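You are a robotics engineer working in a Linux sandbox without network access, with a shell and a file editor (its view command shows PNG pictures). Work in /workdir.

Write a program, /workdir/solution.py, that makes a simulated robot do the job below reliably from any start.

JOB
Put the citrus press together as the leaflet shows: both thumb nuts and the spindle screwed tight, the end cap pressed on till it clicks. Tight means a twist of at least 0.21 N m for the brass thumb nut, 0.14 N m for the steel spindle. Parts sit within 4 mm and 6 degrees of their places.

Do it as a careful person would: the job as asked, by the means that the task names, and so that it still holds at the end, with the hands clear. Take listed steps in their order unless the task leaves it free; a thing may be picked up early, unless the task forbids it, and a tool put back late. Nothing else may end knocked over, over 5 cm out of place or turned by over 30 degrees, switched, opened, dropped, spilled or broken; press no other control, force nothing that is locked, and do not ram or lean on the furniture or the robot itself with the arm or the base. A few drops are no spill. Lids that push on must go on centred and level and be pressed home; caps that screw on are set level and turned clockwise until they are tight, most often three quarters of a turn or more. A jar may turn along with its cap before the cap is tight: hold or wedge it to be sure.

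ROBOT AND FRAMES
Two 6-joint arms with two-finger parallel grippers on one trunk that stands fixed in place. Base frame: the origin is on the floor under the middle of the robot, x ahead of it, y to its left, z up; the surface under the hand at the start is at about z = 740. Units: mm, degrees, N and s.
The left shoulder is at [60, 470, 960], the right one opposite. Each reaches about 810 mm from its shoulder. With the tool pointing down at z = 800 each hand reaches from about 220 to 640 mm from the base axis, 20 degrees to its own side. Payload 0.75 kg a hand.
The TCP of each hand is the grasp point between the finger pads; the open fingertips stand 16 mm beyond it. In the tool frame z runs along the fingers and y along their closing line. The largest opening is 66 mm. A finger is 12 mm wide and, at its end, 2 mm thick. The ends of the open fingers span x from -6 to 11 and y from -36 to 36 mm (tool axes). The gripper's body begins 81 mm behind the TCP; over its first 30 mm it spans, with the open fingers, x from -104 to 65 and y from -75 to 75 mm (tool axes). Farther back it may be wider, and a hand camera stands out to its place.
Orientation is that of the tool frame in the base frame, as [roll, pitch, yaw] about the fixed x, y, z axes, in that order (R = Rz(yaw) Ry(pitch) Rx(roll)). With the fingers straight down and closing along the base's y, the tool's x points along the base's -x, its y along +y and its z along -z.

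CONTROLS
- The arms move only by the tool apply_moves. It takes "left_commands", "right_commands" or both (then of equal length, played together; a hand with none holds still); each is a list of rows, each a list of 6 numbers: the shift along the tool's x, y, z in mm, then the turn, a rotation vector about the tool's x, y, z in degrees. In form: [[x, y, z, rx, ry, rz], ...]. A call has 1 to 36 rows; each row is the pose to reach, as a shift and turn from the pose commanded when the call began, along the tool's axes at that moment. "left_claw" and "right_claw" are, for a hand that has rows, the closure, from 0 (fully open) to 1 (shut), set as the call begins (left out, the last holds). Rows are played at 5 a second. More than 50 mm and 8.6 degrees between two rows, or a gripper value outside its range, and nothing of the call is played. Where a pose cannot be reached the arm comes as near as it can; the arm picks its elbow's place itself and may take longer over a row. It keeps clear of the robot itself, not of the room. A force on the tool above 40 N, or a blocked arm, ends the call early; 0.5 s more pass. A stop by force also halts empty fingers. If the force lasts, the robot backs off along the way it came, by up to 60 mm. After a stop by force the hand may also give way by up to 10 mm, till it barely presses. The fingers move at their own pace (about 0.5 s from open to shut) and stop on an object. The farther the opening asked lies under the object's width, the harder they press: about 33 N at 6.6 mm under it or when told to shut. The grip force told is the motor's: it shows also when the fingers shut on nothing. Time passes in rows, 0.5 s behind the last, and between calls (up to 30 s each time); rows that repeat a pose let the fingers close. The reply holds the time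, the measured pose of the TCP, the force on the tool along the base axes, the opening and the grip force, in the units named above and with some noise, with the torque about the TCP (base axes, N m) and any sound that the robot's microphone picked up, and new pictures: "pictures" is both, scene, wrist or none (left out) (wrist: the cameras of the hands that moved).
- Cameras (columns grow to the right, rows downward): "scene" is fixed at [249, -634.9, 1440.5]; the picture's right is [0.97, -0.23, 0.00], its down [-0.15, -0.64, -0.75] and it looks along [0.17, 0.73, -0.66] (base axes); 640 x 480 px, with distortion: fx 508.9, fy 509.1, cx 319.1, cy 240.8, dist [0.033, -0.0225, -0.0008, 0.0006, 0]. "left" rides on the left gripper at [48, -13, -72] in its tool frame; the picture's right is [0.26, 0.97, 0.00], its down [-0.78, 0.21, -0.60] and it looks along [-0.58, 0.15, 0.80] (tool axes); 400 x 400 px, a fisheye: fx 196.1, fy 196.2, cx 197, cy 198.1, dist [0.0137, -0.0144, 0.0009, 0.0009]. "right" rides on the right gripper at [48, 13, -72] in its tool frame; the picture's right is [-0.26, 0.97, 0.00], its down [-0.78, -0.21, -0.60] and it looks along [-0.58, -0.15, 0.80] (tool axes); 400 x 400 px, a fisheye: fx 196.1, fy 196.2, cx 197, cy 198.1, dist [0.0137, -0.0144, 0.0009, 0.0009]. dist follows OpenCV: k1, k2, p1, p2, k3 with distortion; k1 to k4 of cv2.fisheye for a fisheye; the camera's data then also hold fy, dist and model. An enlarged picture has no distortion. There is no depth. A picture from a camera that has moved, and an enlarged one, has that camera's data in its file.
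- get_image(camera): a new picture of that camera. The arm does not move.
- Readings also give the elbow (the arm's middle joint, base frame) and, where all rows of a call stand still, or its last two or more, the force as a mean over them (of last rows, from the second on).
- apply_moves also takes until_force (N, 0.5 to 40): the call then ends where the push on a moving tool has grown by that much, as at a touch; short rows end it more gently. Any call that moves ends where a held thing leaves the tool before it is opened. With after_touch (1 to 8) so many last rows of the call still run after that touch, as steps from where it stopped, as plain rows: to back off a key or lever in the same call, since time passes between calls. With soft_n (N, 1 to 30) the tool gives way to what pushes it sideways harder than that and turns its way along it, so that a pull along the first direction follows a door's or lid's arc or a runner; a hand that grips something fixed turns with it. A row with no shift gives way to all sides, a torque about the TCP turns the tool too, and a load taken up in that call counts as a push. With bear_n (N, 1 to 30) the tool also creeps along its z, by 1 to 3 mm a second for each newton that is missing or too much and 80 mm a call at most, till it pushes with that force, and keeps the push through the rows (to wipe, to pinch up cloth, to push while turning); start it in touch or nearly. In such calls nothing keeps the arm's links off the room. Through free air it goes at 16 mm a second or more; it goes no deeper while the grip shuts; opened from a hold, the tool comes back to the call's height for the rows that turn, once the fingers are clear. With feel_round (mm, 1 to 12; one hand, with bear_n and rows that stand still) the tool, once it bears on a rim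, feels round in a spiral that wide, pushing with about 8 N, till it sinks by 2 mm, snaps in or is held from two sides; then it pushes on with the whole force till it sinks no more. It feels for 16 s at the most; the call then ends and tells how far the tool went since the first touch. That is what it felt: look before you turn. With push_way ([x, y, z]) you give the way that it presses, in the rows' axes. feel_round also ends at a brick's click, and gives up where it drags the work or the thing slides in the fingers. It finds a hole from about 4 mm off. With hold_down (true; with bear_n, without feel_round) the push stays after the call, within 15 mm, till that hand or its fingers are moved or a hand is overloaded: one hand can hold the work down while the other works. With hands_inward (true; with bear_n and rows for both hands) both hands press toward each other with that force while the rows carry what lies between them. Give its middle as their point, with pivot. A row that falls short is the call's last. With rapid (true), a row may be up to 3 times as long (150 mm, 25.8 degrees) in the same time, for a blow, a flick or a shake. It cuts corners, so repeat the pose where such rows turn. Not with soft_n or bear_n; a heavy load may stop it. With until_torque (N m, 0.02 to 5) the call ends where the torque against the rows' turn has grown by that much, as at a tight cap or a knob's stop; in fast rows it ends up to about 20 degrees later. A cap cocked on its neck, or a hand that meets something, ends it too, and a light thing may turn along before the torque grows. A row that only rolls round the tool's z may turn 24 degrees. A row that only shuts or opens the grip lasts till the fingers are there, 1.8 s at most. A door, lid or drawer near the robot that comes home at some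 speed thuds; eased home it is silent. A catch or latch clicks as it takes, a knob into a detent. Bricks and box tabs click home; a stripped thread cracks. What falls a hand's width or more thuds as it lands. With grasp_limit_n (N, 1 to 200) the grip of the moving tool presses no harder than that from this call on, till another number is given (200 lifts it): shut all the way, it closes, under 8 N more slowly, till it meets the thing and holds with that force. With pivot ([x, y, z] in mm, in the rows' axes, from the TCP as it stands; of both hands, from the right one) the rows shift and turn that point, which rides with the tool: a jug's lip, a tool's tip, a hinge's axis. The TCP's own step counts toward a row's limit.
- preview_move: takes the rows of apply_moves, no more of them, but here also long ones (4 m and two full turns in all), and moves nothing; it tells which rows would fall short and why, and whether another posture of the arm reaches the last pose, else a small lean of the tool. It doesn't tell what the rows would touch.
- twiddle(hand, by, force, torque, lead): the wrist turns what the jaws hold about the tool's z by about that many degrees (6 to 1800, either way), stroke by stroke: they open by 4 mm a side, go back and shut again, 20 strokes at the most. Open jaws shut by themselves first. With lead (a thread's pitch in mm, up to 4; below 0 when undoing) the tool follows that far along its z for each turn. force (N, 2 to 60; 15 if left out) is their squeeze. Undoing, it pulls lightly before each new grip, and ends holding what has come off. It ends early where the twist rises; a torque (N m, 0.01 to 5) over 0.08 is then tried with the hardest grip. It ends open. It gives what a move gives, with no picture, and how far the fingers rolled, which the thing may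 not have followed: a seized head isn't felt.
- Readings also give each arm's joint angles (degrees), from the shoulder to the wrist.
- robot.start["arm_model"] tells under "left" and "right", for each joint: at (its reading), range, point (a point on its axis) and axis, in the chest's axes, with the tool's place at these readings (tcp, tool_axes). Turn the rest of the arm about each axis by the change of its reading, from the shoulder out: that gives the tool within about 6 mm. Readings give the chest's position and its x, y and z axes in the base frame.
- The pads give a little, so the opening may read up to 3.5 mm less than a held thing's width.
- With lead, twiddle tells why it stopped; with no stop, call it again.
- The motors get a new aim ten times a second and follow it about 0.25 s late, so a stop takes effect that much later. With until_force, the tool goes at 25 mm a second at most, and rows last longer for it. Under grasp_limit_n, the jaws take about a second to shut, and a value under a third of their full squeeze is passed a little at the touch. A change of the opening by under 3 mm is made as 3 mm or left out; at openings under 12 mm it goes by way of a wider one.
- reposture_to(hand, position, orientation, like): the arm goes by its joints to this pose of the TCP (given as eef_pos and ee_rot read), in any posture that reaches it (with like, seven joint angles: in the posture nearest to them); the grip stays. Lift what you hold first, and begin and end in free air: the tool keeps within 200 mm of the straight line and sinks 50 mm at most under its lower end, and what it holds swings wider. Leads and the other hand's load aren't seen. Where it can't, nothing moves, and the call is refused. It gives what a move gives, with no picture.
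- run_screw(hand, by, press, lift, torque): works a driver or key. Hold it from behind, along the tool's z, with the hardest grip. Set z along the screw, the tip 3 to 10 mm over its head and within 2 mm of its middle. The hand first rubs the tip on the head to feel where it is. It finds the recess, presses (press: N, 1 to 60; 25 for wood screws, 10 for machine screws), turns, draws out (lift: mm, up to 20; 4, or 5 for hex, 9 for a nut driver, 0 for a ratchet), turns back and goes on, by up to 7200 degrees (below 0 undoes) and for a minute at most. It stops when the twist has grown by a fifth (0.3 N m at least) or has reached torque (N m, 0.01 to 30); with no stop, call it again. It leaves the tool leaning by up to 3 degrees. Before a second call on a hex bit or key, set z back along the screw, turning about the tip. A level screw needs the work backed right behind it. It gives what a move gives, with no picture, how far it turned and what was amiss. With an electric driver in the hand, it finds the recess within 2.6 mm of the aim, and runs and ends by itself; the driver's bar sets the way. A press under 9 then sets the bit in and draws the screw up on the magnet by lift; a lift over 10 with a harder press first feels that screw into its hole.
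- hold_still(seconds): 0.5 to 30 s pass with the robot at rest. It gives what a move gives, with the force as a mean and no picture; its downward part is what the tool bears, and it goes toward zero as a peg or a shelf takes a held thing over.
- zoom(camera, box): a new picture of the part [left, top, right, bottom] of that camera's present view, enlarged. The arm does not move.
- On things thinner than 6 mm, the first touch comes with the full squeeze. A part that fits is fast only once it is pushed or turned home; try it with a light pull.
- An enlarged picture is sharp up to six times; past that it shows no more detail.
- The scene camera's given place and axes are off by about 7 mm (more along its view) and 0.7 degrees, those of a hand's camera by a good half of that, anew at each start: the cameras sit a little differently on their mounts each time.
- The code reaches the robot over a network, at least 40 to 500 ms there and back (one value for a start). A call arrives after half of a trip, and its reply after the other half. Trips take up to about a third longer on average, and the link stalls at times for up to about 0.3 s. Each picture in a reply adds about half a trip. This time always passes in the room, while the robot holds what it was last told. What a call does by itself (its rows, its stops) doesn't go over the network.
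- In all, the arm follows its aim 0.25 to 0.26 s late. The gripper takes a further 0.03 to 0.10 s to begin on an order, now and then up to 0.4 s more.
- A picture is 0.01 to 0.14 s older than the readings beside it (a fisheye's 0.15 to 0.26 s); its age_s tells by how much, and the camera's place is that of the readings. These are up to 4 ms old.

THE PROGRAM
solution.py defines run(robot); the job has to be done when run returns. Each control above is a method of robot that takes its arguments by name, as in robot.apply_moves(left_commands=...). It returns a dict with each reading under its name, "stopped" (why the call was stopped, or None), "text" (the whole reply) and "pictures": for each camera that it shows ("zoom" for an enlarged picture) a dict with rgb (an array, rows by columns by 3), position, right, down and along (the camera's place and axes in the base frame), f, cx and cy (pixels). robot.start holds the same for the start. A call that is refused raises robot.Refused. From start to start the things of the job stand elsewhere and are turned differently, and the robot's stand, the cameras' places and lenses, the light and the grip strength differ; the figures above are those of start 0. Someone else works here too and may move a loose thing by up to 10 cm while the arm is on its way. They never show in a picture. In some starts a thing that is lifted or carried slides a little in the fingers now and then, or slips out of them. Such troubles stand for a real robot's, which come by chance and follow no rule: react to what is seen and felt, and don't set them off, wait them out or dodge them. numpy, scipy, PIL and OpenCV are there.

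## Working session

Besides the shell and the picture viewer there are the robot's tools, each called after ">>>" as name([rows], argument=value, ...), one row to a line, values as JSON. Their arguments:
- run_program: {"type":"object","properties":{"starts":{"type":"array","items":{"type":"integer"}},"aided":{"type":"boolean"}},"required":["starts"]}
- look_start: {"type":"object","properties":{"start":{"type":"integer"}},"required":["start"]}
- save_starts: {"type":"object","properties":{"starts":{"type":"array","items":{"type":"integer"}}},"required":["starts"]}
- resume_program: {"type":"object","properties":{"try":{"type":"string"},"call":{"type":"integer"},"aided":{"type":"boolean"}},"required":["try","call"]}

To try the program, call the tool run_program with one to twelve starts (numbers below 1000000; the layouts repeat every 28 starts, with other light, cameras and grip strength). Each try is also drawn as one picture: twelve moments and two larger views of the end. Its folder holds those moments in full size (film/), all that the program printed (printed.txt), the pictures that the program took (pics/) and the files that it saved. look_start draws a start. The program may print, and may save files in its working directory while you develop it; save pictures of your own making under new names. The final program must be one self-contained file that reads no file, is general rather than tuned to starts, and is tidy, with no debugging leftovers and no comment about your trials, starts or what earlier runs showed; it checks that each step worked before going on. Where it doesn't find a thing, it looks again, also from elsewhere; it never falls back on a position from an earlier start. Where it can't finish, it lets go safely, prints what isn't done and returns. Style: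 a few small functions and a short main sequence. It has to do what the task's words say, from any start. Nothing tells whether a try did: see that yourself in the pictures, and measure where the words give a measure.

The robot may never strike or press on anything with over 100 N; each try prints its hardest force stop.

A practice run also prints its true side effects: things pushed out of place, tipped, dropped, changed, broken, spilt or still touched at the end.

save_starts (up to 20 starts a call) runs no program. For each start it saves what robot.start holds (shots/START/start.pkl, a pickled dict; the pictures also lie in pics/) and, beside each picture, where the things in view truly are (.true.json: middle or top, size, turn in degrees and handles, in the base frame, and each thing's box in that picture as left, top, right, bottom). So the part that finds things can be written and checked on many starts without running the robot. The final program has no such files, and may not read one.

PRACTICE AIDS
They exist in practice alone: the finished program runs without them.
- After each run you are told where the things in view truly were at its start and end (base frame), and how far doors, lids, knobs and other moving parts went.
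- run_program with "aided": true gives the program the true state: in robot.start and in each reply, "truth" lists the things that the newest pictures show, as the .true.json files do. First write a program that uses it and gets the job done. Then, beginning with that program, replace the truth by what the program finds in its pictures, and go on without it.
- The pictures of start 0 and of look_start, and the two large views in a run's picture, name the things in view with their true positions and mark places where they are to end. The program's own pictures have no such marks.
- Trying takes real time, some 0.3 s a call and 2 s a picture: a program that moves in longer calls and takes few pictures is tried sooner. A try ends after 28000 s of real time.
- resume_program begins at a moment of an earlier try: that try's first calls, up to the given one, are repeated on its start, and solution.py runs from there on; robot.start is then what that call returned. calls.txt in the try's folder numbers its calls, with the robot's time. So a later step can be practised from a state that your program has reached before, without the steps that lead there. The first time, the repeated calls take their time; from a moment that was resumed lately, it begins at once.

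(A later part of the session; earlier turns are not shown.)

```bash
cd /workdir; cat src/e_belief.py src/f_pictures.py
```

```text
# ---------------------------------------------------------------- what is known

class Node:
    """A pose relative to a parent node, or to the room, whose error the belief tracks."""

    def __init__(self, local=np.eye(4), parent=None):
        self.local, self.parent = local, parent

    @property
    def pose(self):
        return self.parent.pose @ self.local if self.parent else self.local

    def slopes(self):
        """How the pose's twist follows from the errors of the nodes: {node: 6 x 6}."""
        return {**(chain(transfer(self.local), self.parent.slopes()) if self.parent else {}), self: np.eye(6)}

    def correct(self, by):
        self.local = moved(self.local, by)


class Thing(Node):
    def __init__(self, kind):
        super().__init__()
        self.kind = kind

    @property
    def middle(self):
        return carry(self.pose, self.kind.bounds.middle)


class JointErrors:
    def __init__(self):
        self.value = np.zeros(6)

    def correct(self, by):
        self.value = self.value + by


class Stance(Node):
    """The true tool pose for one reading: the joints are off by a fixed amount and give under weight."""

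    def __init__(self, arm, reading):
        super().__init__()
        self.arm, self.reading, self.weight, self.looked = arm, reading, weight_on_joints(reading), False

    @property
    def joints(self):
        return self.reading + self.arm.offsets.value + self.arm.give.value * self.weight

    @property
    def pose(self):
        return tool_at(self.arm.side, self.joints) @ self.local

    def slopes(self):
        J = jacobian(self.arm.side, self.joints)
        return {self.arm.offsets: J, self.arm.give: J * self.weight, self: np.eye(6)}


def about_point(noise, T):
    """The noise of a node's twist, given as that of a frame at T on the node."""
    return transfer(inv(T)) @ noise @ transfer(inv(T)).T


def chain(matrix, slopes):
    return {node: matrix @ slope for node, slope in slopes.items()}


def relative(frame, node):
    """The pose of node as seen from frame, and its slopes."""
    T = inv(frame.pose) @ node.pose
    slopes = chain(-transfer(T), frame.slopes())
    for other, slope in node.slopes().items():
        slopes[other] = slopes.get(other, 0) + slope
    return T, slopes


class Belief:
    """An extended Kalman filter over nodes with six unknowns each."""

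    def __init__(self):
        self.nodes, self.cov = [], np.zeros((0, 0))

    def rows(self, slopes):
        return np.hstack([slopes.get(node, np.zeros((6, 6))) for node in self.nodes] + [np.zeros((6, 0))])

    def doubt(self, slopes):
        J = self.rows(slopes)
        return J @ self.cov @ J.T

    def define(self, node, noise, slopes=None):
        """Gives node a new error: a blend of present errors, plus noise."""
        J = self.rows(slopes or {})
        cross = J @ self.cov
        self.cov = np.block([[self.cov, cross.T], [cross, cross @ J.T + noise]])
        self.nodes.append(node)
        if self.nodes.count(node) > 1:
            self.forget(node)
        return node

    def forget(self, node):
        k = self.nodes.index(node)
        block = slice(6 * k, 6 * k + 6)
        self.cov = np.delete(np.delete(self.cov, block, 0), block, 1)
        del self.nodes[k]

    def loosen(self, node, noise):
        self.define(node, noise, {node: np.eye(6)})

    def attach(self, node, parent, noise):
        """Leaves node where it is, but lets it ride on parent from now on."""
        node.local, slopes = relative(parent, node)
        node.parent = parent
        self.define(node, noise, slopes)

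    def measure(self, frame, node, seen, weight, pull=0):
        """Takes in that node is at the pose seen from frame. weight is that pose's inverse
        covariance, pull the slope that the evidence still has there."""
        total = np.zeros(len(self.cov))
        for _ in range(4):
            T, slopes = relative(frame, node)
            J = self.rows(slopes)
            gain = self.cov @ J.T @ np.linalg.inv(np.eye(6) + weight @ J @ self.cov @ J.T)
            change = gain @ (weight @ (twist(T, seen) + J @ total) + pull) - total
            total += change
            for each, by in zip(self.nodes, change.reshape(-1, 6)):
                each.correct(by)
            if abs(change).max() < 0.3:
                break
        self.cov = self.cov - gain @ weight @ J @ self.cov
        self.cov = (self.cov + self.cov.T) / 2


# ---------------------------------------------------------------- pictures

def camera_pose(picture):
    axes = np.array([picture["right"], picture["down"], picture["along"]]).T
    return pose(picture["position"], np.degrees(Rotation.from_matrix(axes).as_rotvec()))


def whole_view_pixels(picture, points):
    """Where points in a camera's frame lie in its whole fisheye picture."""
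    across = np.hypot(points[:, 0], points[:, 1]) + 1e-9
    off = np.minimum(np.arctan2(across, points[:, 2]), 1.3)
    return points[:, :2] * (picture["f"] * off / across)[:, None] + [picture["cx"], picture["cy"]]


def tints(rgb):
    """Per pixel: red and blue against green, and brightness, as logarithms."""
    r, g, b = np.moveaxis(np.float32(rgb) + 8, -1, 0)
    return np.log(np.stack([r / g, b / g, (r + g + b) / 3], -1))


def wood_tint(images):
    pixels = np.vstack([tints(image[::3, ::3]).reshape(-1, 3) for image in images])
    red, blue, _ = pixels.T
    wood = pixels[(red - blue > 0.3) & (abs(red + 0.7 * blue) < 0.2)]
    return np.median(wood[wood[:, 2] > np.percentile(wood[:, 2], 30)], 0)


def likeness(colour, tint):
    """From 0 to 1: how well tints, taken relative to the table's, go with a part's colour."""
    red, blue, bright = np.moveaxis(tint, -1, 0)
    redness = red + 0.7 * blue
    grey = ramp(blue - red, 0.18, 0.4) * ramp(abs(redness), 0.25, 0.15)
    return {"red": ramp(redness, 0.12, 0.28),
            "brass": ramp(-redness, 0.09, 0.2),
            "pine": ramp(0.2 * bright - redness, -0.03, 0.12) * ramp(blue - red, 0.45, 0.3),
            "black": np.maximum(grey * ramp(bright, 0, -0.4), ramp(bright, -0.8, -1.1) * ramp(redness, 0.25, 0.15)),
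            "white": ramp(blue - red, 0.15, 0.35) * ramp(bright, -0.3, 0),
            "steel": grey,
            "table": ramp(bright, -1.2, 0)}[colour]


class Camera:
    """A hand's camera at one moment."""

    def __init__(self, arm):
        self.arm, self.stance = arm, arm.stances[-1]

    @property
    def pose(self):
        return self.stance.pose @ self.arm.mount.local

    def slopes(self):
        return {**chain(transfer(self.arm.mount.local), self.stance.slopes()), self.arm.mount: np.eye(6)}


class View:
    """An enlarged picture, the camera that took it, and how the arms stood at that time."""

    def __init__(self, picture, arm):
        self.camera, self.arms = Camera(arm), [(each.stances[-1], each.gap) for each in (arm, arm.other)]
        self.camera.stance.looked = True
        self.focal, self.centre = picture["f"], np.array([picture["cx"], picture["cy"]])
        self.size = np.array(np.shape(picture["rgb"])[1::-1])
        self.image = cv2.GaussianBlur(np.uint8(picture["rgb"]), (0, 0), 0.8)
        self.level, self.colours = np.float16(cv2.GaussianBlur(self.image.mean(2), (0, 0), 2.5) + 30), {}

    def robot_pieces(self):
        pieces = [piece for stance, gap in self.arms for piece in arm_pieces(stance.arm.side, stance.joints, gap)]
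        return pieces + [(np.eye(4), PLATFORM)]

    def project(self, points):
        return points[..., :2] / np.maximum(points[..., 2:], 1) * self.focal + self.centre

    def shows(self, pixels):
        return ((pixels > 3) & (pixels < self.size - 4)).all(-1)

    def off_middle(self, point):
        return norm(self.project(carry(inv(self.camera.pose), point)) / self.size - 0.5)

    def trace(self, T, edges):
        """Pixels and normals of the edges of a part at T in the camera's frame."""
        pixels = self.project(carry(T, edges[:, :3]))
        along = unit(self.project(carry(T, edges[:, :3] + 0.2 * edges[:, 3:])) - pixels)
        return pixels, along[:, ::-1] * [1, -1]

    def ridges(self):
        """For eight directions, how much more of an edge lies at each pixel than round about."""
        gx, gy = (cv2.Sobel(self.image, cv2.CV_32F, *d) / (4 * self.level[..., None]) for d in ((1, 0), (0, 1)))
        xx, xy, yy = (gx * gx).sum(2), (gx * gy).sum(2), (gy * gy).sum(2)
        total, maps = xx + yy + 1e-6, []
        for a in np.arange(8, dtype=np.float32) * np.float32(np.pi / 8):
            share = (np.cos(a) ** 2 * xx + np.sin(2 * a) * xy + np.sin(a) ** 2 * yy) / total
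            ridge = cv2.blur(cv2.dilate(total / (total + 0.02) * np.square(share * share), None), (3, 3))
            maps.append(np.int8(127 * (ridge - cv2.blur(ridge, (31, 31)))))
        return np.array(maps)

    def edginess(self, pixels, normals):
        direction = np.round(np.arctan2(normals[:, 1], normals[:, 0]) * 8 / np.pi).astype(int) % 8
        x, y = np.moveaxis(np.clip(pixels + 0.5, 0, self.size - 1).astype(int), -1, 0)
        return self.ridges[direction, y, x] / 127

    def snap(self, pixels, normals, reach):
        """How far along each normal the nearest strong edge lies, and how strong it is."""
        offsets = np.arange(-reach - 1, reach + 1.01, 0.5)
        lines = pixels[:, None] + offsets[:, None] * normals[:, None]
        aside = normals[:, None, ::-1] * [1.5, -1.5]
        image = np.float32(self.image)
        profile = sum(cv2.remap(image, np.float32(lines + k * aside), None, cv2.INTER_LINEAR,
                                borderMode=cv2.BORDER_REPLICATE) for k in (-1, 0, 1)) / 3
        x, y = pixels.astype(int).T
        rise = norm(profile[:, 4:] - profile[:, :-4], axis=2) / self.level[y, x, None]
        before, here, after, offsets = rise[:, :-2], rise[:, 1:-1], rise[:, 2:], offsets[3:-3]
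        merit = ((here >= before) & (here > after)) * np.minimum(here, 0.6) * np.exp(-(offsets / reach) ** 2)
        best = np.arange(len(pixels)), merit.argmax(1)
        a, b, c, found = before[best], here[best], after[best], merit[best] > 0
        return offsets[best[1]] + found * 0.25 * (a - c) / np.minimum(a - 2 * b + c, -1e-6), found * ramp(b, 0.03, 0.16)

    def visible(self, points, others):
        """Which of these points of the room are neither behind the robot nor behind the other things."""
        eye, free = self.camera.pose[:3, 3], np.ones(len(points), bool)
        for T, shape in self.robot_pieces() + [(thing.pose, thing.kind) for thing in others]:
            back = inv(T)
            free[free] = ~shape.hides(carry(back, points[free]), carry(back, eye))
        return free

    def outlook(self):
        """A picture of how steeply the camera looks down on the table, past the robot."""
        C, (columns, rows) = self.camera.pose, (np.arange(4, n, 8) for n in self.size)
        rays = unit(grid(columns - self.centre[0], rows - self.centre[1], [self.focal])) @ C[:3, :3].T
        steep = np.maximum(-rays[:, 2], 0.01)
        clear = self.visible(C[:3, 3] + rays * ((C[2, 3] - TABLE) / steep)[:, None], [])
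        return cv2.erode(np.float32(clear * steep ** 2).reshape(len(columns), -1).T, None)

    def colour(self, name):
        """A picture of how much each place has that colour."""
        if name not in self.colours:
            self.colours[name] = np.uint8(255 * likeness(name, tints(self.image[::2, ::2]) - self.camera.arm.wood))
        return self.colours[name] / np.float32(255)

    def uncovered(self, things):
        """A half-size picture of the outlook, without where these things show."""
        picture = cv2.resize(self.outlook, self.size // 2)
        for thing in things:
            for points in thing.kind.outlines:
                points = carry(inv(self.camera.pose) @ thing.pose, points)
                if points[:, 2].min() > 10:
                    outline = cv2.convexHull(np.int32(self.project(points) / 2))
                    cv2.polylines(cv2.fillConvexPoly(picture, outline, 0), [outline], True, 0, 3)
        return picture

    def edges_of(self, kind, T, others, gap=4):
        """The edges that a part at T in the camera's frame shows, about gap pixels apart."""
        edges = kind.edges(inv(T)[:3, 3], max(0.4, gap * max(T[2, 3], 40) / self.focal))
        pixels = self.project(carry(T, edges[:, :3]))
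        apart = np.sort(np.unique(np.round(pixels * 2 / gap) @ (1, 1e4), return_index=True)[1])
        edges = edges[apart[self.shows(pixels[apart])]]
        return edges[self.visible(carry(self.camera.pose @ T, edges[:, :3]), others)]

    def pixel_slopes(self, T, points):
        """For each point of a part at T: its pixel's motion for the part's twist, 2 x 6."""
        steps = [self.project(carry(moved(T, step), points)) for step in np.eye(6) * 0.01]
        return (np.stack(steps, -1) - self.project(carry(T, points))[..., None]) * 100


Sighting = namedtuple("Sighting", "pose weight pull found count surprise")


def slide(view, edges, T, doubt):
    """The twist that moves the edges, within the doubt, to where the picture has most like them.
    It tries shifts in the picture, and the one other motion that changes their shape most."""
    edges, root = edges[::1 + len(edges) // 130], np.linalg.cholesky(doubt)
    J = view.pixel_slopes(T, edges[:, :3])
    warps = np.einsum("ni,nij->nj", view.trace(T, edges)[1], J - J.mean(0)) @ root
    _, sizes, ways = np.linalg.svd(warps / np.sqrt(len(edges)), full_matrices=False)
    way, count, J = root @ ways[0], min(int(sizes[0]), 10), J.mean(0)
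    doubt = doubt - np.outer(way, way) * (1 - 1 / (1 + count) ** 2)
    scatter = J @ doubt @ J.T + np.eye(2)
    reach = min(int(3 * np.sqrt(scatter.diagonal().max())), 45)
    offsets = grid(*[np.arange(-reach, reach + 1, 1 + reach // 15)] * 2)
    unlikely = ((offsets @ np.linalg.inv(scatter)) * offsets).sum(1)
    offsets, unlikely, tried = offsets[unlikely < 10], unlikely[unlikely < 10], []
    for amount in np.arange(-count, count + 1) * 2.5 / (count + 0.5):
        pixels, normals = view.trace(moved(T, amount * way), edges)
        merit = view.edginess(pixels + offsets[:, None], normals).mean(1) - 0.005 * (unlikely + amount ** 2)
        tried.append((merit.max(), amount * way + doubt @ J.T @ np.linalg.solve(scatter, offsets[merit.argmax()])))
    return max(tried, key=first)[1]


def fit_from(start, view, kind, expected, doubt, others):
    edges = view.edges_of(kind, moved(expected, start), others)
    if len(edges) < 15:
        return None
    by, prior = start + slide(view, edges, moved(expected, start), doubt), np.linalg.inv(doubt)
    grain = max(1, kind.roughness * view.focal / norm(expected[:3, 3]))
    for step, reach in enumerate(np.array([4, 3, 2, 1, 1]) + grain):
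        T = moved(expected, by)
        edges = view.edges_of(kind, T, others) if step in (0, 3) else edges
        edges = edges[view.shows(view.project(carry(T, edges[:, :3])))]
        if len(edges) < 15:
            return None
        pixels, normals = view.trace(T, edges)
        misses, strength = view.snap(pixels, normals, reach)
        J, change = np.einsum("ni,nij->nj", normals, view.pixel_slopes(T, edges[:, :3])), np.zeros(6)
        for width in np.array([0.6, 0.4, 0.3, 0.3]) * (reach + grain - 1):
            weights = strength / (1 + ((misses - J @ change) / width) ** 2) ** 2
            weight = J.T @ (J * weights[:, None])
            change = np.linalg.solve(weight + prior, J.T @ (weights * misses) - prior @ by)
        by = by + change
    sight = inv(T)[:3, 3] - kind.bounds.middle
    blur = 0.08 + 0.3 * norm(sight) / view.focal
    slack = spread(blur, 0.08 + 20 * blur / kind.bounds.radius)
    slack[:3, :3] += (0.003 + blur / kind.radius) ** 2 * np.outer(sight, sight)
    slack = about_point(slack, shift(*kind.bounds.middle))
    found = (strength * (abs(misses - J @ change) < grain)).mean()
    soften = np.linalg.inv(np.eye(6) + weight @ slack)
    return Sighting(moved(expected, by), soften @ weight, soften @ prior @ by, found, len(edges), np.sqrt(by @ prior @ by))


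def fit(view, kind, expected, doubt, others, tries=0):
    """Fits a part's edges to the picture, with so many more tries if the fit is poor. Gives its pose in
    the camera's frame, with the share of its edges that were found; or None where too little of it shows."""
    best, chance = fit_from(np.zeros(6), view, kind, expected, doubt, others), np.random.default_rng(0)
    for k in range(tries):
        if best is None or best.found > 0.75:
            break
        start = np.linalg.cholesky(doubt) @ chance.normal(size=6)
        again = fit_from(0.7 * start if k % 2 else twist(expected, best.pose) + 0.1 * k ** 0.5 * start,
                         view, kind, expected, doubt, others)
        if again and again.count > 0.7 * best.count and again.found - 0.02 * again.surprise > best.found - 0.02 * best.surprise:
            best = again
    return best
```

```bash
cd /workdir; cat src/g_arm.py src/h_search.py src/i_world.py
```

```text
# ---------------------------------------------------------------- the arms

STANCE_DOUBT = spread(1.1, 0.2)
SAG = 0.135  # a joint hangs this far below its command for each N m,
DRAG, DRAG_UNDER_LOAD = 0.1, 0.09  # and trails it by this much, and so much more for each N m


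def read_pose(reply, name):
    turn = Rotation.from_euler("xyz", reply[name + "_ee_rot"], degrees=True).as_rotvec()
    return pose(reply[name + "_eef_pos"], np.degrees(turn))


class Arm:
    """One arm. Its pose and joints are the true ones, as far as these are known."""

    def __init__(self, world, name):
        self.world, self.name, self.side = world, name, SIDES[name]
        belief, start = world.belief, world.robot.start
        self.signs = np.array([-self.side, 1, 1, -self.side, 1, -self.side])
        self.offsets = belief.define(JointErrors(), spread(3, 3))
        self.give = belief.define(JointErrors(), spread((0, 0.08, 0.08), 0))
        self.given_mount = inv(read_pose(start, name)) @ camera_pose(start["pictures"][name])
        self.mount = belief.define(Node(self.given_mount), spread(3, 0.4))
        self.wood = wood_tint([start["pictures"][name]["rgb"]])
        self.stances, self.held, self.hold, self.way_out = [], None, None, None
        self.read(start)
        self.lags, self.unsure = np.zeros((2, 6)), True
        self.command = self.commands_for(self.joints).mean(0)

    @property
    def other(self):
        return next(arm for arm in self.world.arms if arm is not self)

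    @property
    def pose(self):
        return self.stances[-1].pose

    @property
    def joints(self):
        return self.stances[-1].joints

    @property
    def reading(self):
        return self.stances[-1].reading

    def slopes(self):
        return self.stances[-1].slopes()

    def read(self, reply):
        self.gap = reply[self.name + "_finger_gap"]
        self.stand(np.delete(reply[self.name + "_joint angles"], 2) * self.signs, read_pose(reply, self.name))

    def stand(self, reading, read):
        """Starts a new stance where the tool has moved. Its error is like the last one's if that is near."""
        J = jacobian(self.side, reading) * np.repeat([1, 3], 3)[:, None]
        miss = twist(tool_at(self.side, reading), read) * np.repeat([1, 3], 3)
        reading = reading + np.linalg.solve(J.T @ J + 0.5 * np.eye(6), J.T @ miss)
        change = abs(reading - self.reading).max() if self.stances else np.inf
        if change > 0.02:
            kept, stance = np.exp(-change / 25), Stance(self, reading)
            slopes = {last: kept * np.eye(6) for last in self.stances[-1:]}
            for last in slopes:
                stance.correct(kept * twist(np.eye(4), last.local))
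            self.stances.append(self.world.belief.define(stance, (1 - kept ** 2) * STANCE_DOUBT, slopes))
            for old in self.stances[:-1]:
                if not old.looked or old in self.stances[:-10]:
                    self.stances.remove(old)
                    self.world.belief.forget(old)

    def commands_for(self, q):
        """The commands that should bring the joints to q from above and from below."""
        weight = weight_on_joints(q)
        drag = np.outer((-1, 1), DRAG + DRAG_UNDER_LOAD * abs(weight))
        return q - self.offsets.value - (self.give.value + SAG) * weight + drag + self.lags

    def act(self, control, command=None, **arguments):
        """Calls a control that leaves this command standing; without one it has to be guessed."""
        reply = self.world.call(control, **arguments)
        short = re.search(r"short by ([\d.]+) mm", reply["text"])
        if command is None or reply["stopped"] or short:
            self.unsure, command = True, self.commands_for(self.joints).mean(0)
        self.command = command
        for arm in self.world.arms if "now the measured one" in (reply["stopped"] or "") else ():
            arm.unsure, arm.command = True, arm.reading
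        if short and float(short[1]) > 8:
            raise FellShort(f"the {self.name} arm fell short")
        return reply

    def jump(self, command):
        """In free air: has the robot take the joints to a command near by."""
        T, like = tool_at(self.side, command), np.insert(command * self.signs, 2, 0)
        turn = Rotation.from_matrix(T[:3, :3]).as_euler("xyz", degrees=True)
        reply = self.act("reposture_to", command, hand=self.name, position=T[:3, 3].tolist(),
                         orientation=turn.tolist(), like=like.tolist())
        if reply["stopped"]:
            raise Trouble(reply["stopped"])
        self.unsure = False

    def play(self, commands, **options):
        """Plays commanded joint angles as rows."""
        start, rows, commands = tool_at(self.side, self.command), [], sweep(self.side, [self.command] + commands, 1.25)
        for k, q in enumerate(commands, 1):
            rows.append(twist(start, tool_at(self.side, q)).tolist())
            if k == len(commands) or len(rows) == 36 or norm(rows[-1][3:]) > 90:
                if why := self.act("apply_moves", q, **{self.name + "_commands": rows}, **options)["stopped"]:
                    raise Trouble(why)
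                start, rows = tool_at(self.side, self.command), []

    def let_slide(self, rows):
        """Allows for how the held thing may slide between the pads, and roll on them, in so many rows."""
        sliding = about_point(spread((0.3, 0.05, 0.3), (0.1, 0.7, 0.1)), inv(self.held.local) @ PAD)
        self.world.belief.loosen(self.held, rows * (sliding + spread(0, (0, 0, 0.4))))

    def follow(self, path, touching=False, **options):
        """Moves through these joint angles. In free air it learns from what it falls short."""
        low, high = self.commands_for(self.joints)
        rising, commands = ramp(self.command, low, np.maximum(high, low + 0.05)), []
        for before, q in itertools.pairwise([self.joints] + path):
            low, high = self.commands_for(q)
            rising = np.clip(rising + 12 * (q - before) / np.maximum(high - low, 0.2), 0, 1)
            commands.append(low + rising * (high - low))
        if self.held:
            self.let_slide(min(len(path), 16))
        self.play(commands + commands[-1:], **options)
        if abs(path[-1] - self.joints).max() > 20:
            self.act("hold_still", seconds=0.5)
            raise FellShort(f"the {self.name} arm went another way")
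        if self.unsure and not touching:
            self.command = self.command + self.joints - path[-1]
        elif not touching:
            self.lags = np.clip(self.lags + 0.25 * (path[-1] - self.joints) * [rising < 0.03, rising > 0.97], -0.6, 0.6)

    def go(self, *poses, step=20, touching=False, **options):
        """Moves the tool in straight lines through these poses."""
        path = [self.joints]
        for T in poses:
            leg = straight(self.side, path[-1], T @ inv(self.stances[-1].local), step)
            if leg is None:
                raise Trouble(f"the {self.name} arm cannot go there in a straight line")
            path += leg
        self.follow(path[1:], touching, **options)

    def fly(self, path):
        """Follows a path through free air, and has the robot confirm the command at its end.
        Rows may get stuck where the wrist is straight; a jump gets past that."""
        try:
            self.follow(path)
        except FellShort:
            if abs(self.reading[4]) > 6 or path[0][4] * path[-1][4] > 0:
                raise
            beyond = [q for q in path if q[4] * np.sign(path[-1][4]) > 12] or path[-1:]
            self.jump(self.commands_for(beyond[0]).mean(0))
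            self.follow(beyond)
        with contextlib.suppress(Refusal):
            self.jump(self.command)

    def open(self, gap):
        self.play([self.command] * 3, **{self.name + "_claw": 1 - min(gap, OPEN) / OPEN})

    def zoom(self, points):
        """A view of these points; None if they lie outside the camera's picture."""
        whole = self.world.robot.start["pictures"][self.name]
        size = np.array(np.shape(whole["rgb"])[1::-1])
        pixels = whole_view_pixels(whole, carry(inv(Camera(self).pose), points))
        low, high = np.clip(pixels.min(0), 0, size), np.clip(pixels.max(0), 0, size)
        if min(high - low) < 8:
            return None
        half = size * np.clip(max((high - low) / size), 1 / 6, 0.6) / 2
        middle = np.clip((low + high) / 2, half + 10, size - half - 10)
        reply = self.world.robot.zoom(camera=self.name, box=[int(v) for v in (*(middle - half), *(middle + half))])
        picture = reply["pictures"]["zoom"]
        self.stand(self.reading, camera_pose(picture) @ inv(self.given_mount))
        return View(picture, self)


# ---------------------------------------------------------------- searching the table

CELL = 3.0
WHOLE_TABLE = np.array([[200.0, -560.0], [800.0, 560.0]])


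def colour_map(outlooks, colour, area, height):
    """Seen from above: how much each cell of the area has that colour at that height."""
    size, total = np.ceil(np.ptp(area, axis=0) / CELL).astype(int)[::-1], np.float32([0, 0.1])
    cells = np.array([[0, CELL, area[0, 0]], [CELL, 0, area[0, 1]], [0, 0, TABLE + height], [0, 0, 1]])
    for view, weight in outlooks.items():
        lens = np.array([[view.focal, 0, view.centre[0], 0], [0, view.focal, view.centre[1], 0], [0, 0, 2, 0]])
        total = total + cv2.warpPerspective(np.dstack([view.colour(colour) * weight, weight]),
                                            lens @ inv(view.camera.pose) @ cells, size,
                                            flags=cv2.INTER_LINEAR | cv2.WARP_INVERSE_MAP)
    return total[..., 0] / total[..., 1]


def footprint(kind, T):
    """A filter that answers to the part's outline from above and against what lies round it."""
    spots = np.round(carry(T, kind.skin)[:, :2] / CELL).astype(int)
    half = abs(spots).max() + 4
    inside = np.zeros((2 * half + 1, 2 * half + 1), np.float32)
    inside[tuple((spots + half).T)] = 1
    inside = cv2.morphologyEx(inside, cv2.MORPH_CLOSE, None)
    around = cv2.dilate(inside, None, iterations=3) - cv2.dilate(inside, None)
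    return inside / inside.sum() - around / around.sum()


def yaws_of(kind, rest):
    return np.arange(0, kind.symmetry or (1 if abs(rest[2, 2]) > 0.99 else 360), 12 if kind.symmetry else 20)


def colour_hints(kind, rest, outlooks, area, most):
    """Likely places of a part by its colour alone: (strength, x and y, yaw)."""
    top = min(carry(rest, kind.solids[0].skin(10))[:, 2].max(), 60)
    evidence = colour_map(outlooks, kind.colour, area, top if kind.symmetry else 0.75 * top)
    if not kind.symmetry:
        wide = cv2.morphologyEx(cv2.morphologyEx(evidence, cv2.MORPH_CLOSE, np.ones((5, 5))), cv2.MORPH_OPEN, np.ones((25, 25)))
        evidence = np.maximum(evidence - cv2.dilate(wide, np.ones((5, 5))), 0)
    yaws = yaws_of(kind, rest)
    answers = np.array([cv2.filter2D(evidence, -1, footprint(kind, about("z", yaw) @ rest)) for yaw in yaws])
    merit, hints = answers.max(0).ravel(), []
    places = grid(*[np.arange(n) for n in evidence.shape]) * CELL + area[0]
    while len(hints) < most and merit.max() > max([0.06] + [0.3 * hint[0] for hint in hints]):
        k = merit.argmax()
        hints.append((merit[k], places[k], yaws[answers.reshape(len(yaws), -1)[:, k].argmax()]))
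        merit[norm(places - places[k], axis=1) < 12 + kind.radius / 2] = 0
    return hints


def edge_vote(kind, T, views, others, lifts=(0,)):
    """Shifts a part about T to where the views show most of its edges: (merit, pose)."""
    steps = np.arange(-1, 1.01, 1.5 / (9 + kind.radius / 6)) * (9 + kind.radius / 6)
    offsets, middle = grid(steps, steps, lifts), carry(T, kind.bounds.middle)
    total, count = np.zeros((len(steps), len(steps), len(lifts))), 30
    for view in views:
        back = inv(view.camera.pose)
        edges = view.edges_of(kind, back @ T, others, gap=4 + kind.radius / 12)
        if len(edges):
            pixels, normals = view.trace(back @ T, edges)
            slid = view.project(carry(back, middle + offsets)) - view.project(carry(back, middle))
            votes = view.edginess(pixels + slid[:, None], normals).sum(1).reshape(total.shape)
            total += (votes + maximum_filter(votes, (3, 3, 1))) / 2
            count += len(edges)
    return total.max() / count, shift(*offsets[total.argmax()]) @ T


def best_views(views, point, count):
    """Those views that show a point most directly and from nearest."""
    def rank(view):
        way = point - view.camera.pose[:3, 3]
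        return norm(way) * (1 + angle(way, -UP) / 60) * (1 + 3 * ramp(view.off_middle(point), 0.35, 0.7))

    return sorted((view for view in views if view.off_middle(point) < 0.7 and view.visible(point[None], [])[0]), key=rank)[:count]


def clearance(points, kind, T):
    """How far points of the table are, at least, from the outline of a part at T."""
    return Hull(carry(T, kind.skin[::2])[:, :2]).beyond(points)


def vote_round(kind, rest, place, yaw, views, others, odd):
    """The best (merit, pose) near a hint, over the turns of the part and, if odd, over its heights."""
    def vote(place, yaw, lifts=(0,)):
        return (*edge_vote(kind, shift(*place, TABLE) @ about("z", yaw) @ rest, views, others, lifts), yaw)

    yaws = yaw + np.arange(0, kind.symmetry, 90) if kind.symmetry else yaws_of(kind, rest)
    if any(other.kind is RACK and clearance(place, RACK, other.pose) < 0 for other in others):
        best = max((vote(place, yaw, np.arange(5, 36, 2.5) if len(yaws) == 1 else (35,)) for yaw in yaws), key=first)
    else:
        best = max((vote(place, yaw) for yaw in yaws), key=first)
        if odd and len(yaws) == 1:
            best = max((best[0] + 0.04, *best[1:]), vote(place, yaw, np.arange(5, 21, 2.5)), key=first)
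    for step in (6, 3, 1.5) if len(yaws) > 1 else ():
        place, lift = carry(best[1], kind.bounds.middle)[:2], (best[1][2, 3] - rest[2, 3] - TABLE,)
        best = max(best, vote(place, best[2] - step, lift), vote(place, best[2] + step, lift), key=first)
    return best[:2]


def right_way_round(T, views):
    """The spindle's pose T, or its reverse if the darker end is not the threaded one."""
    lead = 0
    for view in views:
        ends = [view.project(carry(inv(view.camera.pose) @ T, grid((-2, 0, 2), (-2, 0, 2), range(z, z + 16, 2))))
                for z in (6, 48)]
        if view.shows(np.array(ends)).all():
            thread, stub = (view.image[tuple(pixels.astype(int).T[::-1])].mean() for pixels in ends)
            lead += np.log(stub / thread)
    return T if lead >= 0 else T @ shift(z=70.5) @ about("x", 180)


def support(views, kind, T, doubt, others):
    """The share of a part's edges that the views show, were it at about T."""
    fits = [fit(view, kind, inv(view.camera.pose) @ T, doubt, others) for view in views]
    return np.mean([seen.found for seen in fits if seen] or [0])


def candidates(kinds, views, area, others, odd=False):
    """Where the views may show such parts: (merit, kind, pose), best first; a sure one has a merit
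    over 1.2. With odd they may also have fallen over or lie on something."""
    solid = [other for other in others if other.kind is not RACK]
    outlooks, found = {view: view.uncovered(solid) for view in views}, []
    for kind in kinds:
        for rest in kind.rests[:None if odd else 1]:
            for strength, place, yaw in colour_hints(kind, rest, outlooks, area, 4 + (2 + 4 * odd) * kind.count):
                near = best_views(views, np.r_[place, TABLE + 20], 5)
                around = [other for other in others if norm(other.middle[:2] - place) < 120 + other.kind.bounds.radius]
                merit, T = vote_round(kind, rest, place, yaw, near, around, odd)
                if merit > 0.15:
                    T = right_way_round(T, near[:3]) if kind is SPINDLE and T[2, 2] < 0.5 else T
                    merit += support(near[:4], kind, T, spread(2, 1), around)
                    found.append((merit + 0.25 * min(strength, 0.6) - 0.05 * (T[2, 2] < -0.9), kind, T))
    return sorted(found, key=first, reverse=True)


def clashes(kind, T, others):
    """Whether a part at T would be partly inside one of the others."""
    def sunk(kind, T, other, other_T):
        return other.holds(carry(inv(other_T) @ T, kind.skin)).mean()

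    return any(sunk(kind, T, other.kind, other.pose) > 0.15 or sunk(other.kind, other.pose, kind, T) > 0.15
               or norm(other.middle - carry(T, kind.bounds.middle)) < 14 for other in others)


# ---------------------------------------------------------------- looking

BALL = np.vstack([np.eye(3), -np.eye(3), unit(grid(*[[-1.0, 1.0]] * 3))])


class World:
    """The robot, the things on the table, and what is known of both."""

    def __init__(self, robot):
        self.robot, self.belief, self.things, self.base, self.rounds = robot, Belief(), [], None, 0
        self.table, self.tabletop = Node(shift(z=TABLE)), None
        self.heard, self.trying, self.failed = "", None, []
        self.leeway = 0  # by how much a grasp may cut into the margins
        self.arms = [Arm(self, name) for name in SIDES]

    def call(self, control, **arguments):
        try:
            reply = getattr(self.robot, control)(**arguments)
        except self.robot.Refused as refusal:
            raise Refusal(f"{control} was refused: {refusal}") from refusal
        for arm in self.arms:
            arm.read(reply)
        self.heard += str(reply.get("heard", ""))
        return reply

    def settle(self, thing, T, mm=2.0, degrees=2.0):
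        """Notes that a thing lies at about T."""
        flat = thing.kind.at_rest(T)
        T, noise = (T, spread(mm, 2 * degrees)) if flat is None else (flat, spread((mm, mm, 0.1), (0.05, 0.05, degrees)))
        thing.parent, thing.local = self.table, shift(z=-TABLE) @ T
        self.belief.define(thing, about_point(noise, inv(T) @ shift(*carry(T, thing.kind.bounds.middle))))
        if thing not in self.things:
            self.things.append(thing)

    def lose(self, thing):
        self.things.remove(thing)
        self.belief.forget(thing)

    def mistrust(self, thing):
        """Allows for a thing having been nudged on the table, or having slid in the fingers."""
        if thing.parent is self.table:
            self.settle(thing, thing.pose, 4, 5)
        elif thing.parent in self.arms:
            thing.parent.let_slide(400)
        else:
            self.belief.loosen(thing, spread(2, 3))

    def loose(self):
        return [thing for thing in self.things if thing.parent is self.table and thing.kind not in (BASE, RACK)]

    def refine(self, view, thing, least=0.45, tries=2):
        """Corrects the belief by the thing's edges in this view. Tells whether they were found;
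        None if too little of it shows to tell."""
        if view is None:
            return None
        expected, slopes = relative(view.camera, thing)
        others = [other for other in self.things if other is not thing]
        seen = fit(view, thing.kind, expected, 2 * self.belief.doubt(slopes) + spread(0.3, 0.3), others, tries)
        if seen is None or seen.found < least * thing.kind.crispness or seen.surprise > 5:
            return False if seen and seen.count > 70 else None
        self.belief.measure(view.camera, thing, seen.pose, seen.weight, seen.pull)
        return True

    def examine(self, arm, centre, radius, tries=2):
        """Looks at a spot and refines all that shows there: {thing: whether it was found}."""
        view = arm.zoom(centre + radius * BALL)
        near = [thing for thing in self.things
                if thing.kind.bounds.beyond(carry(inv(thing.pose), centre)) < 1.3 * radius]
        return {thing: self.refine(view, thing, tries=tries) for thing in near}
```

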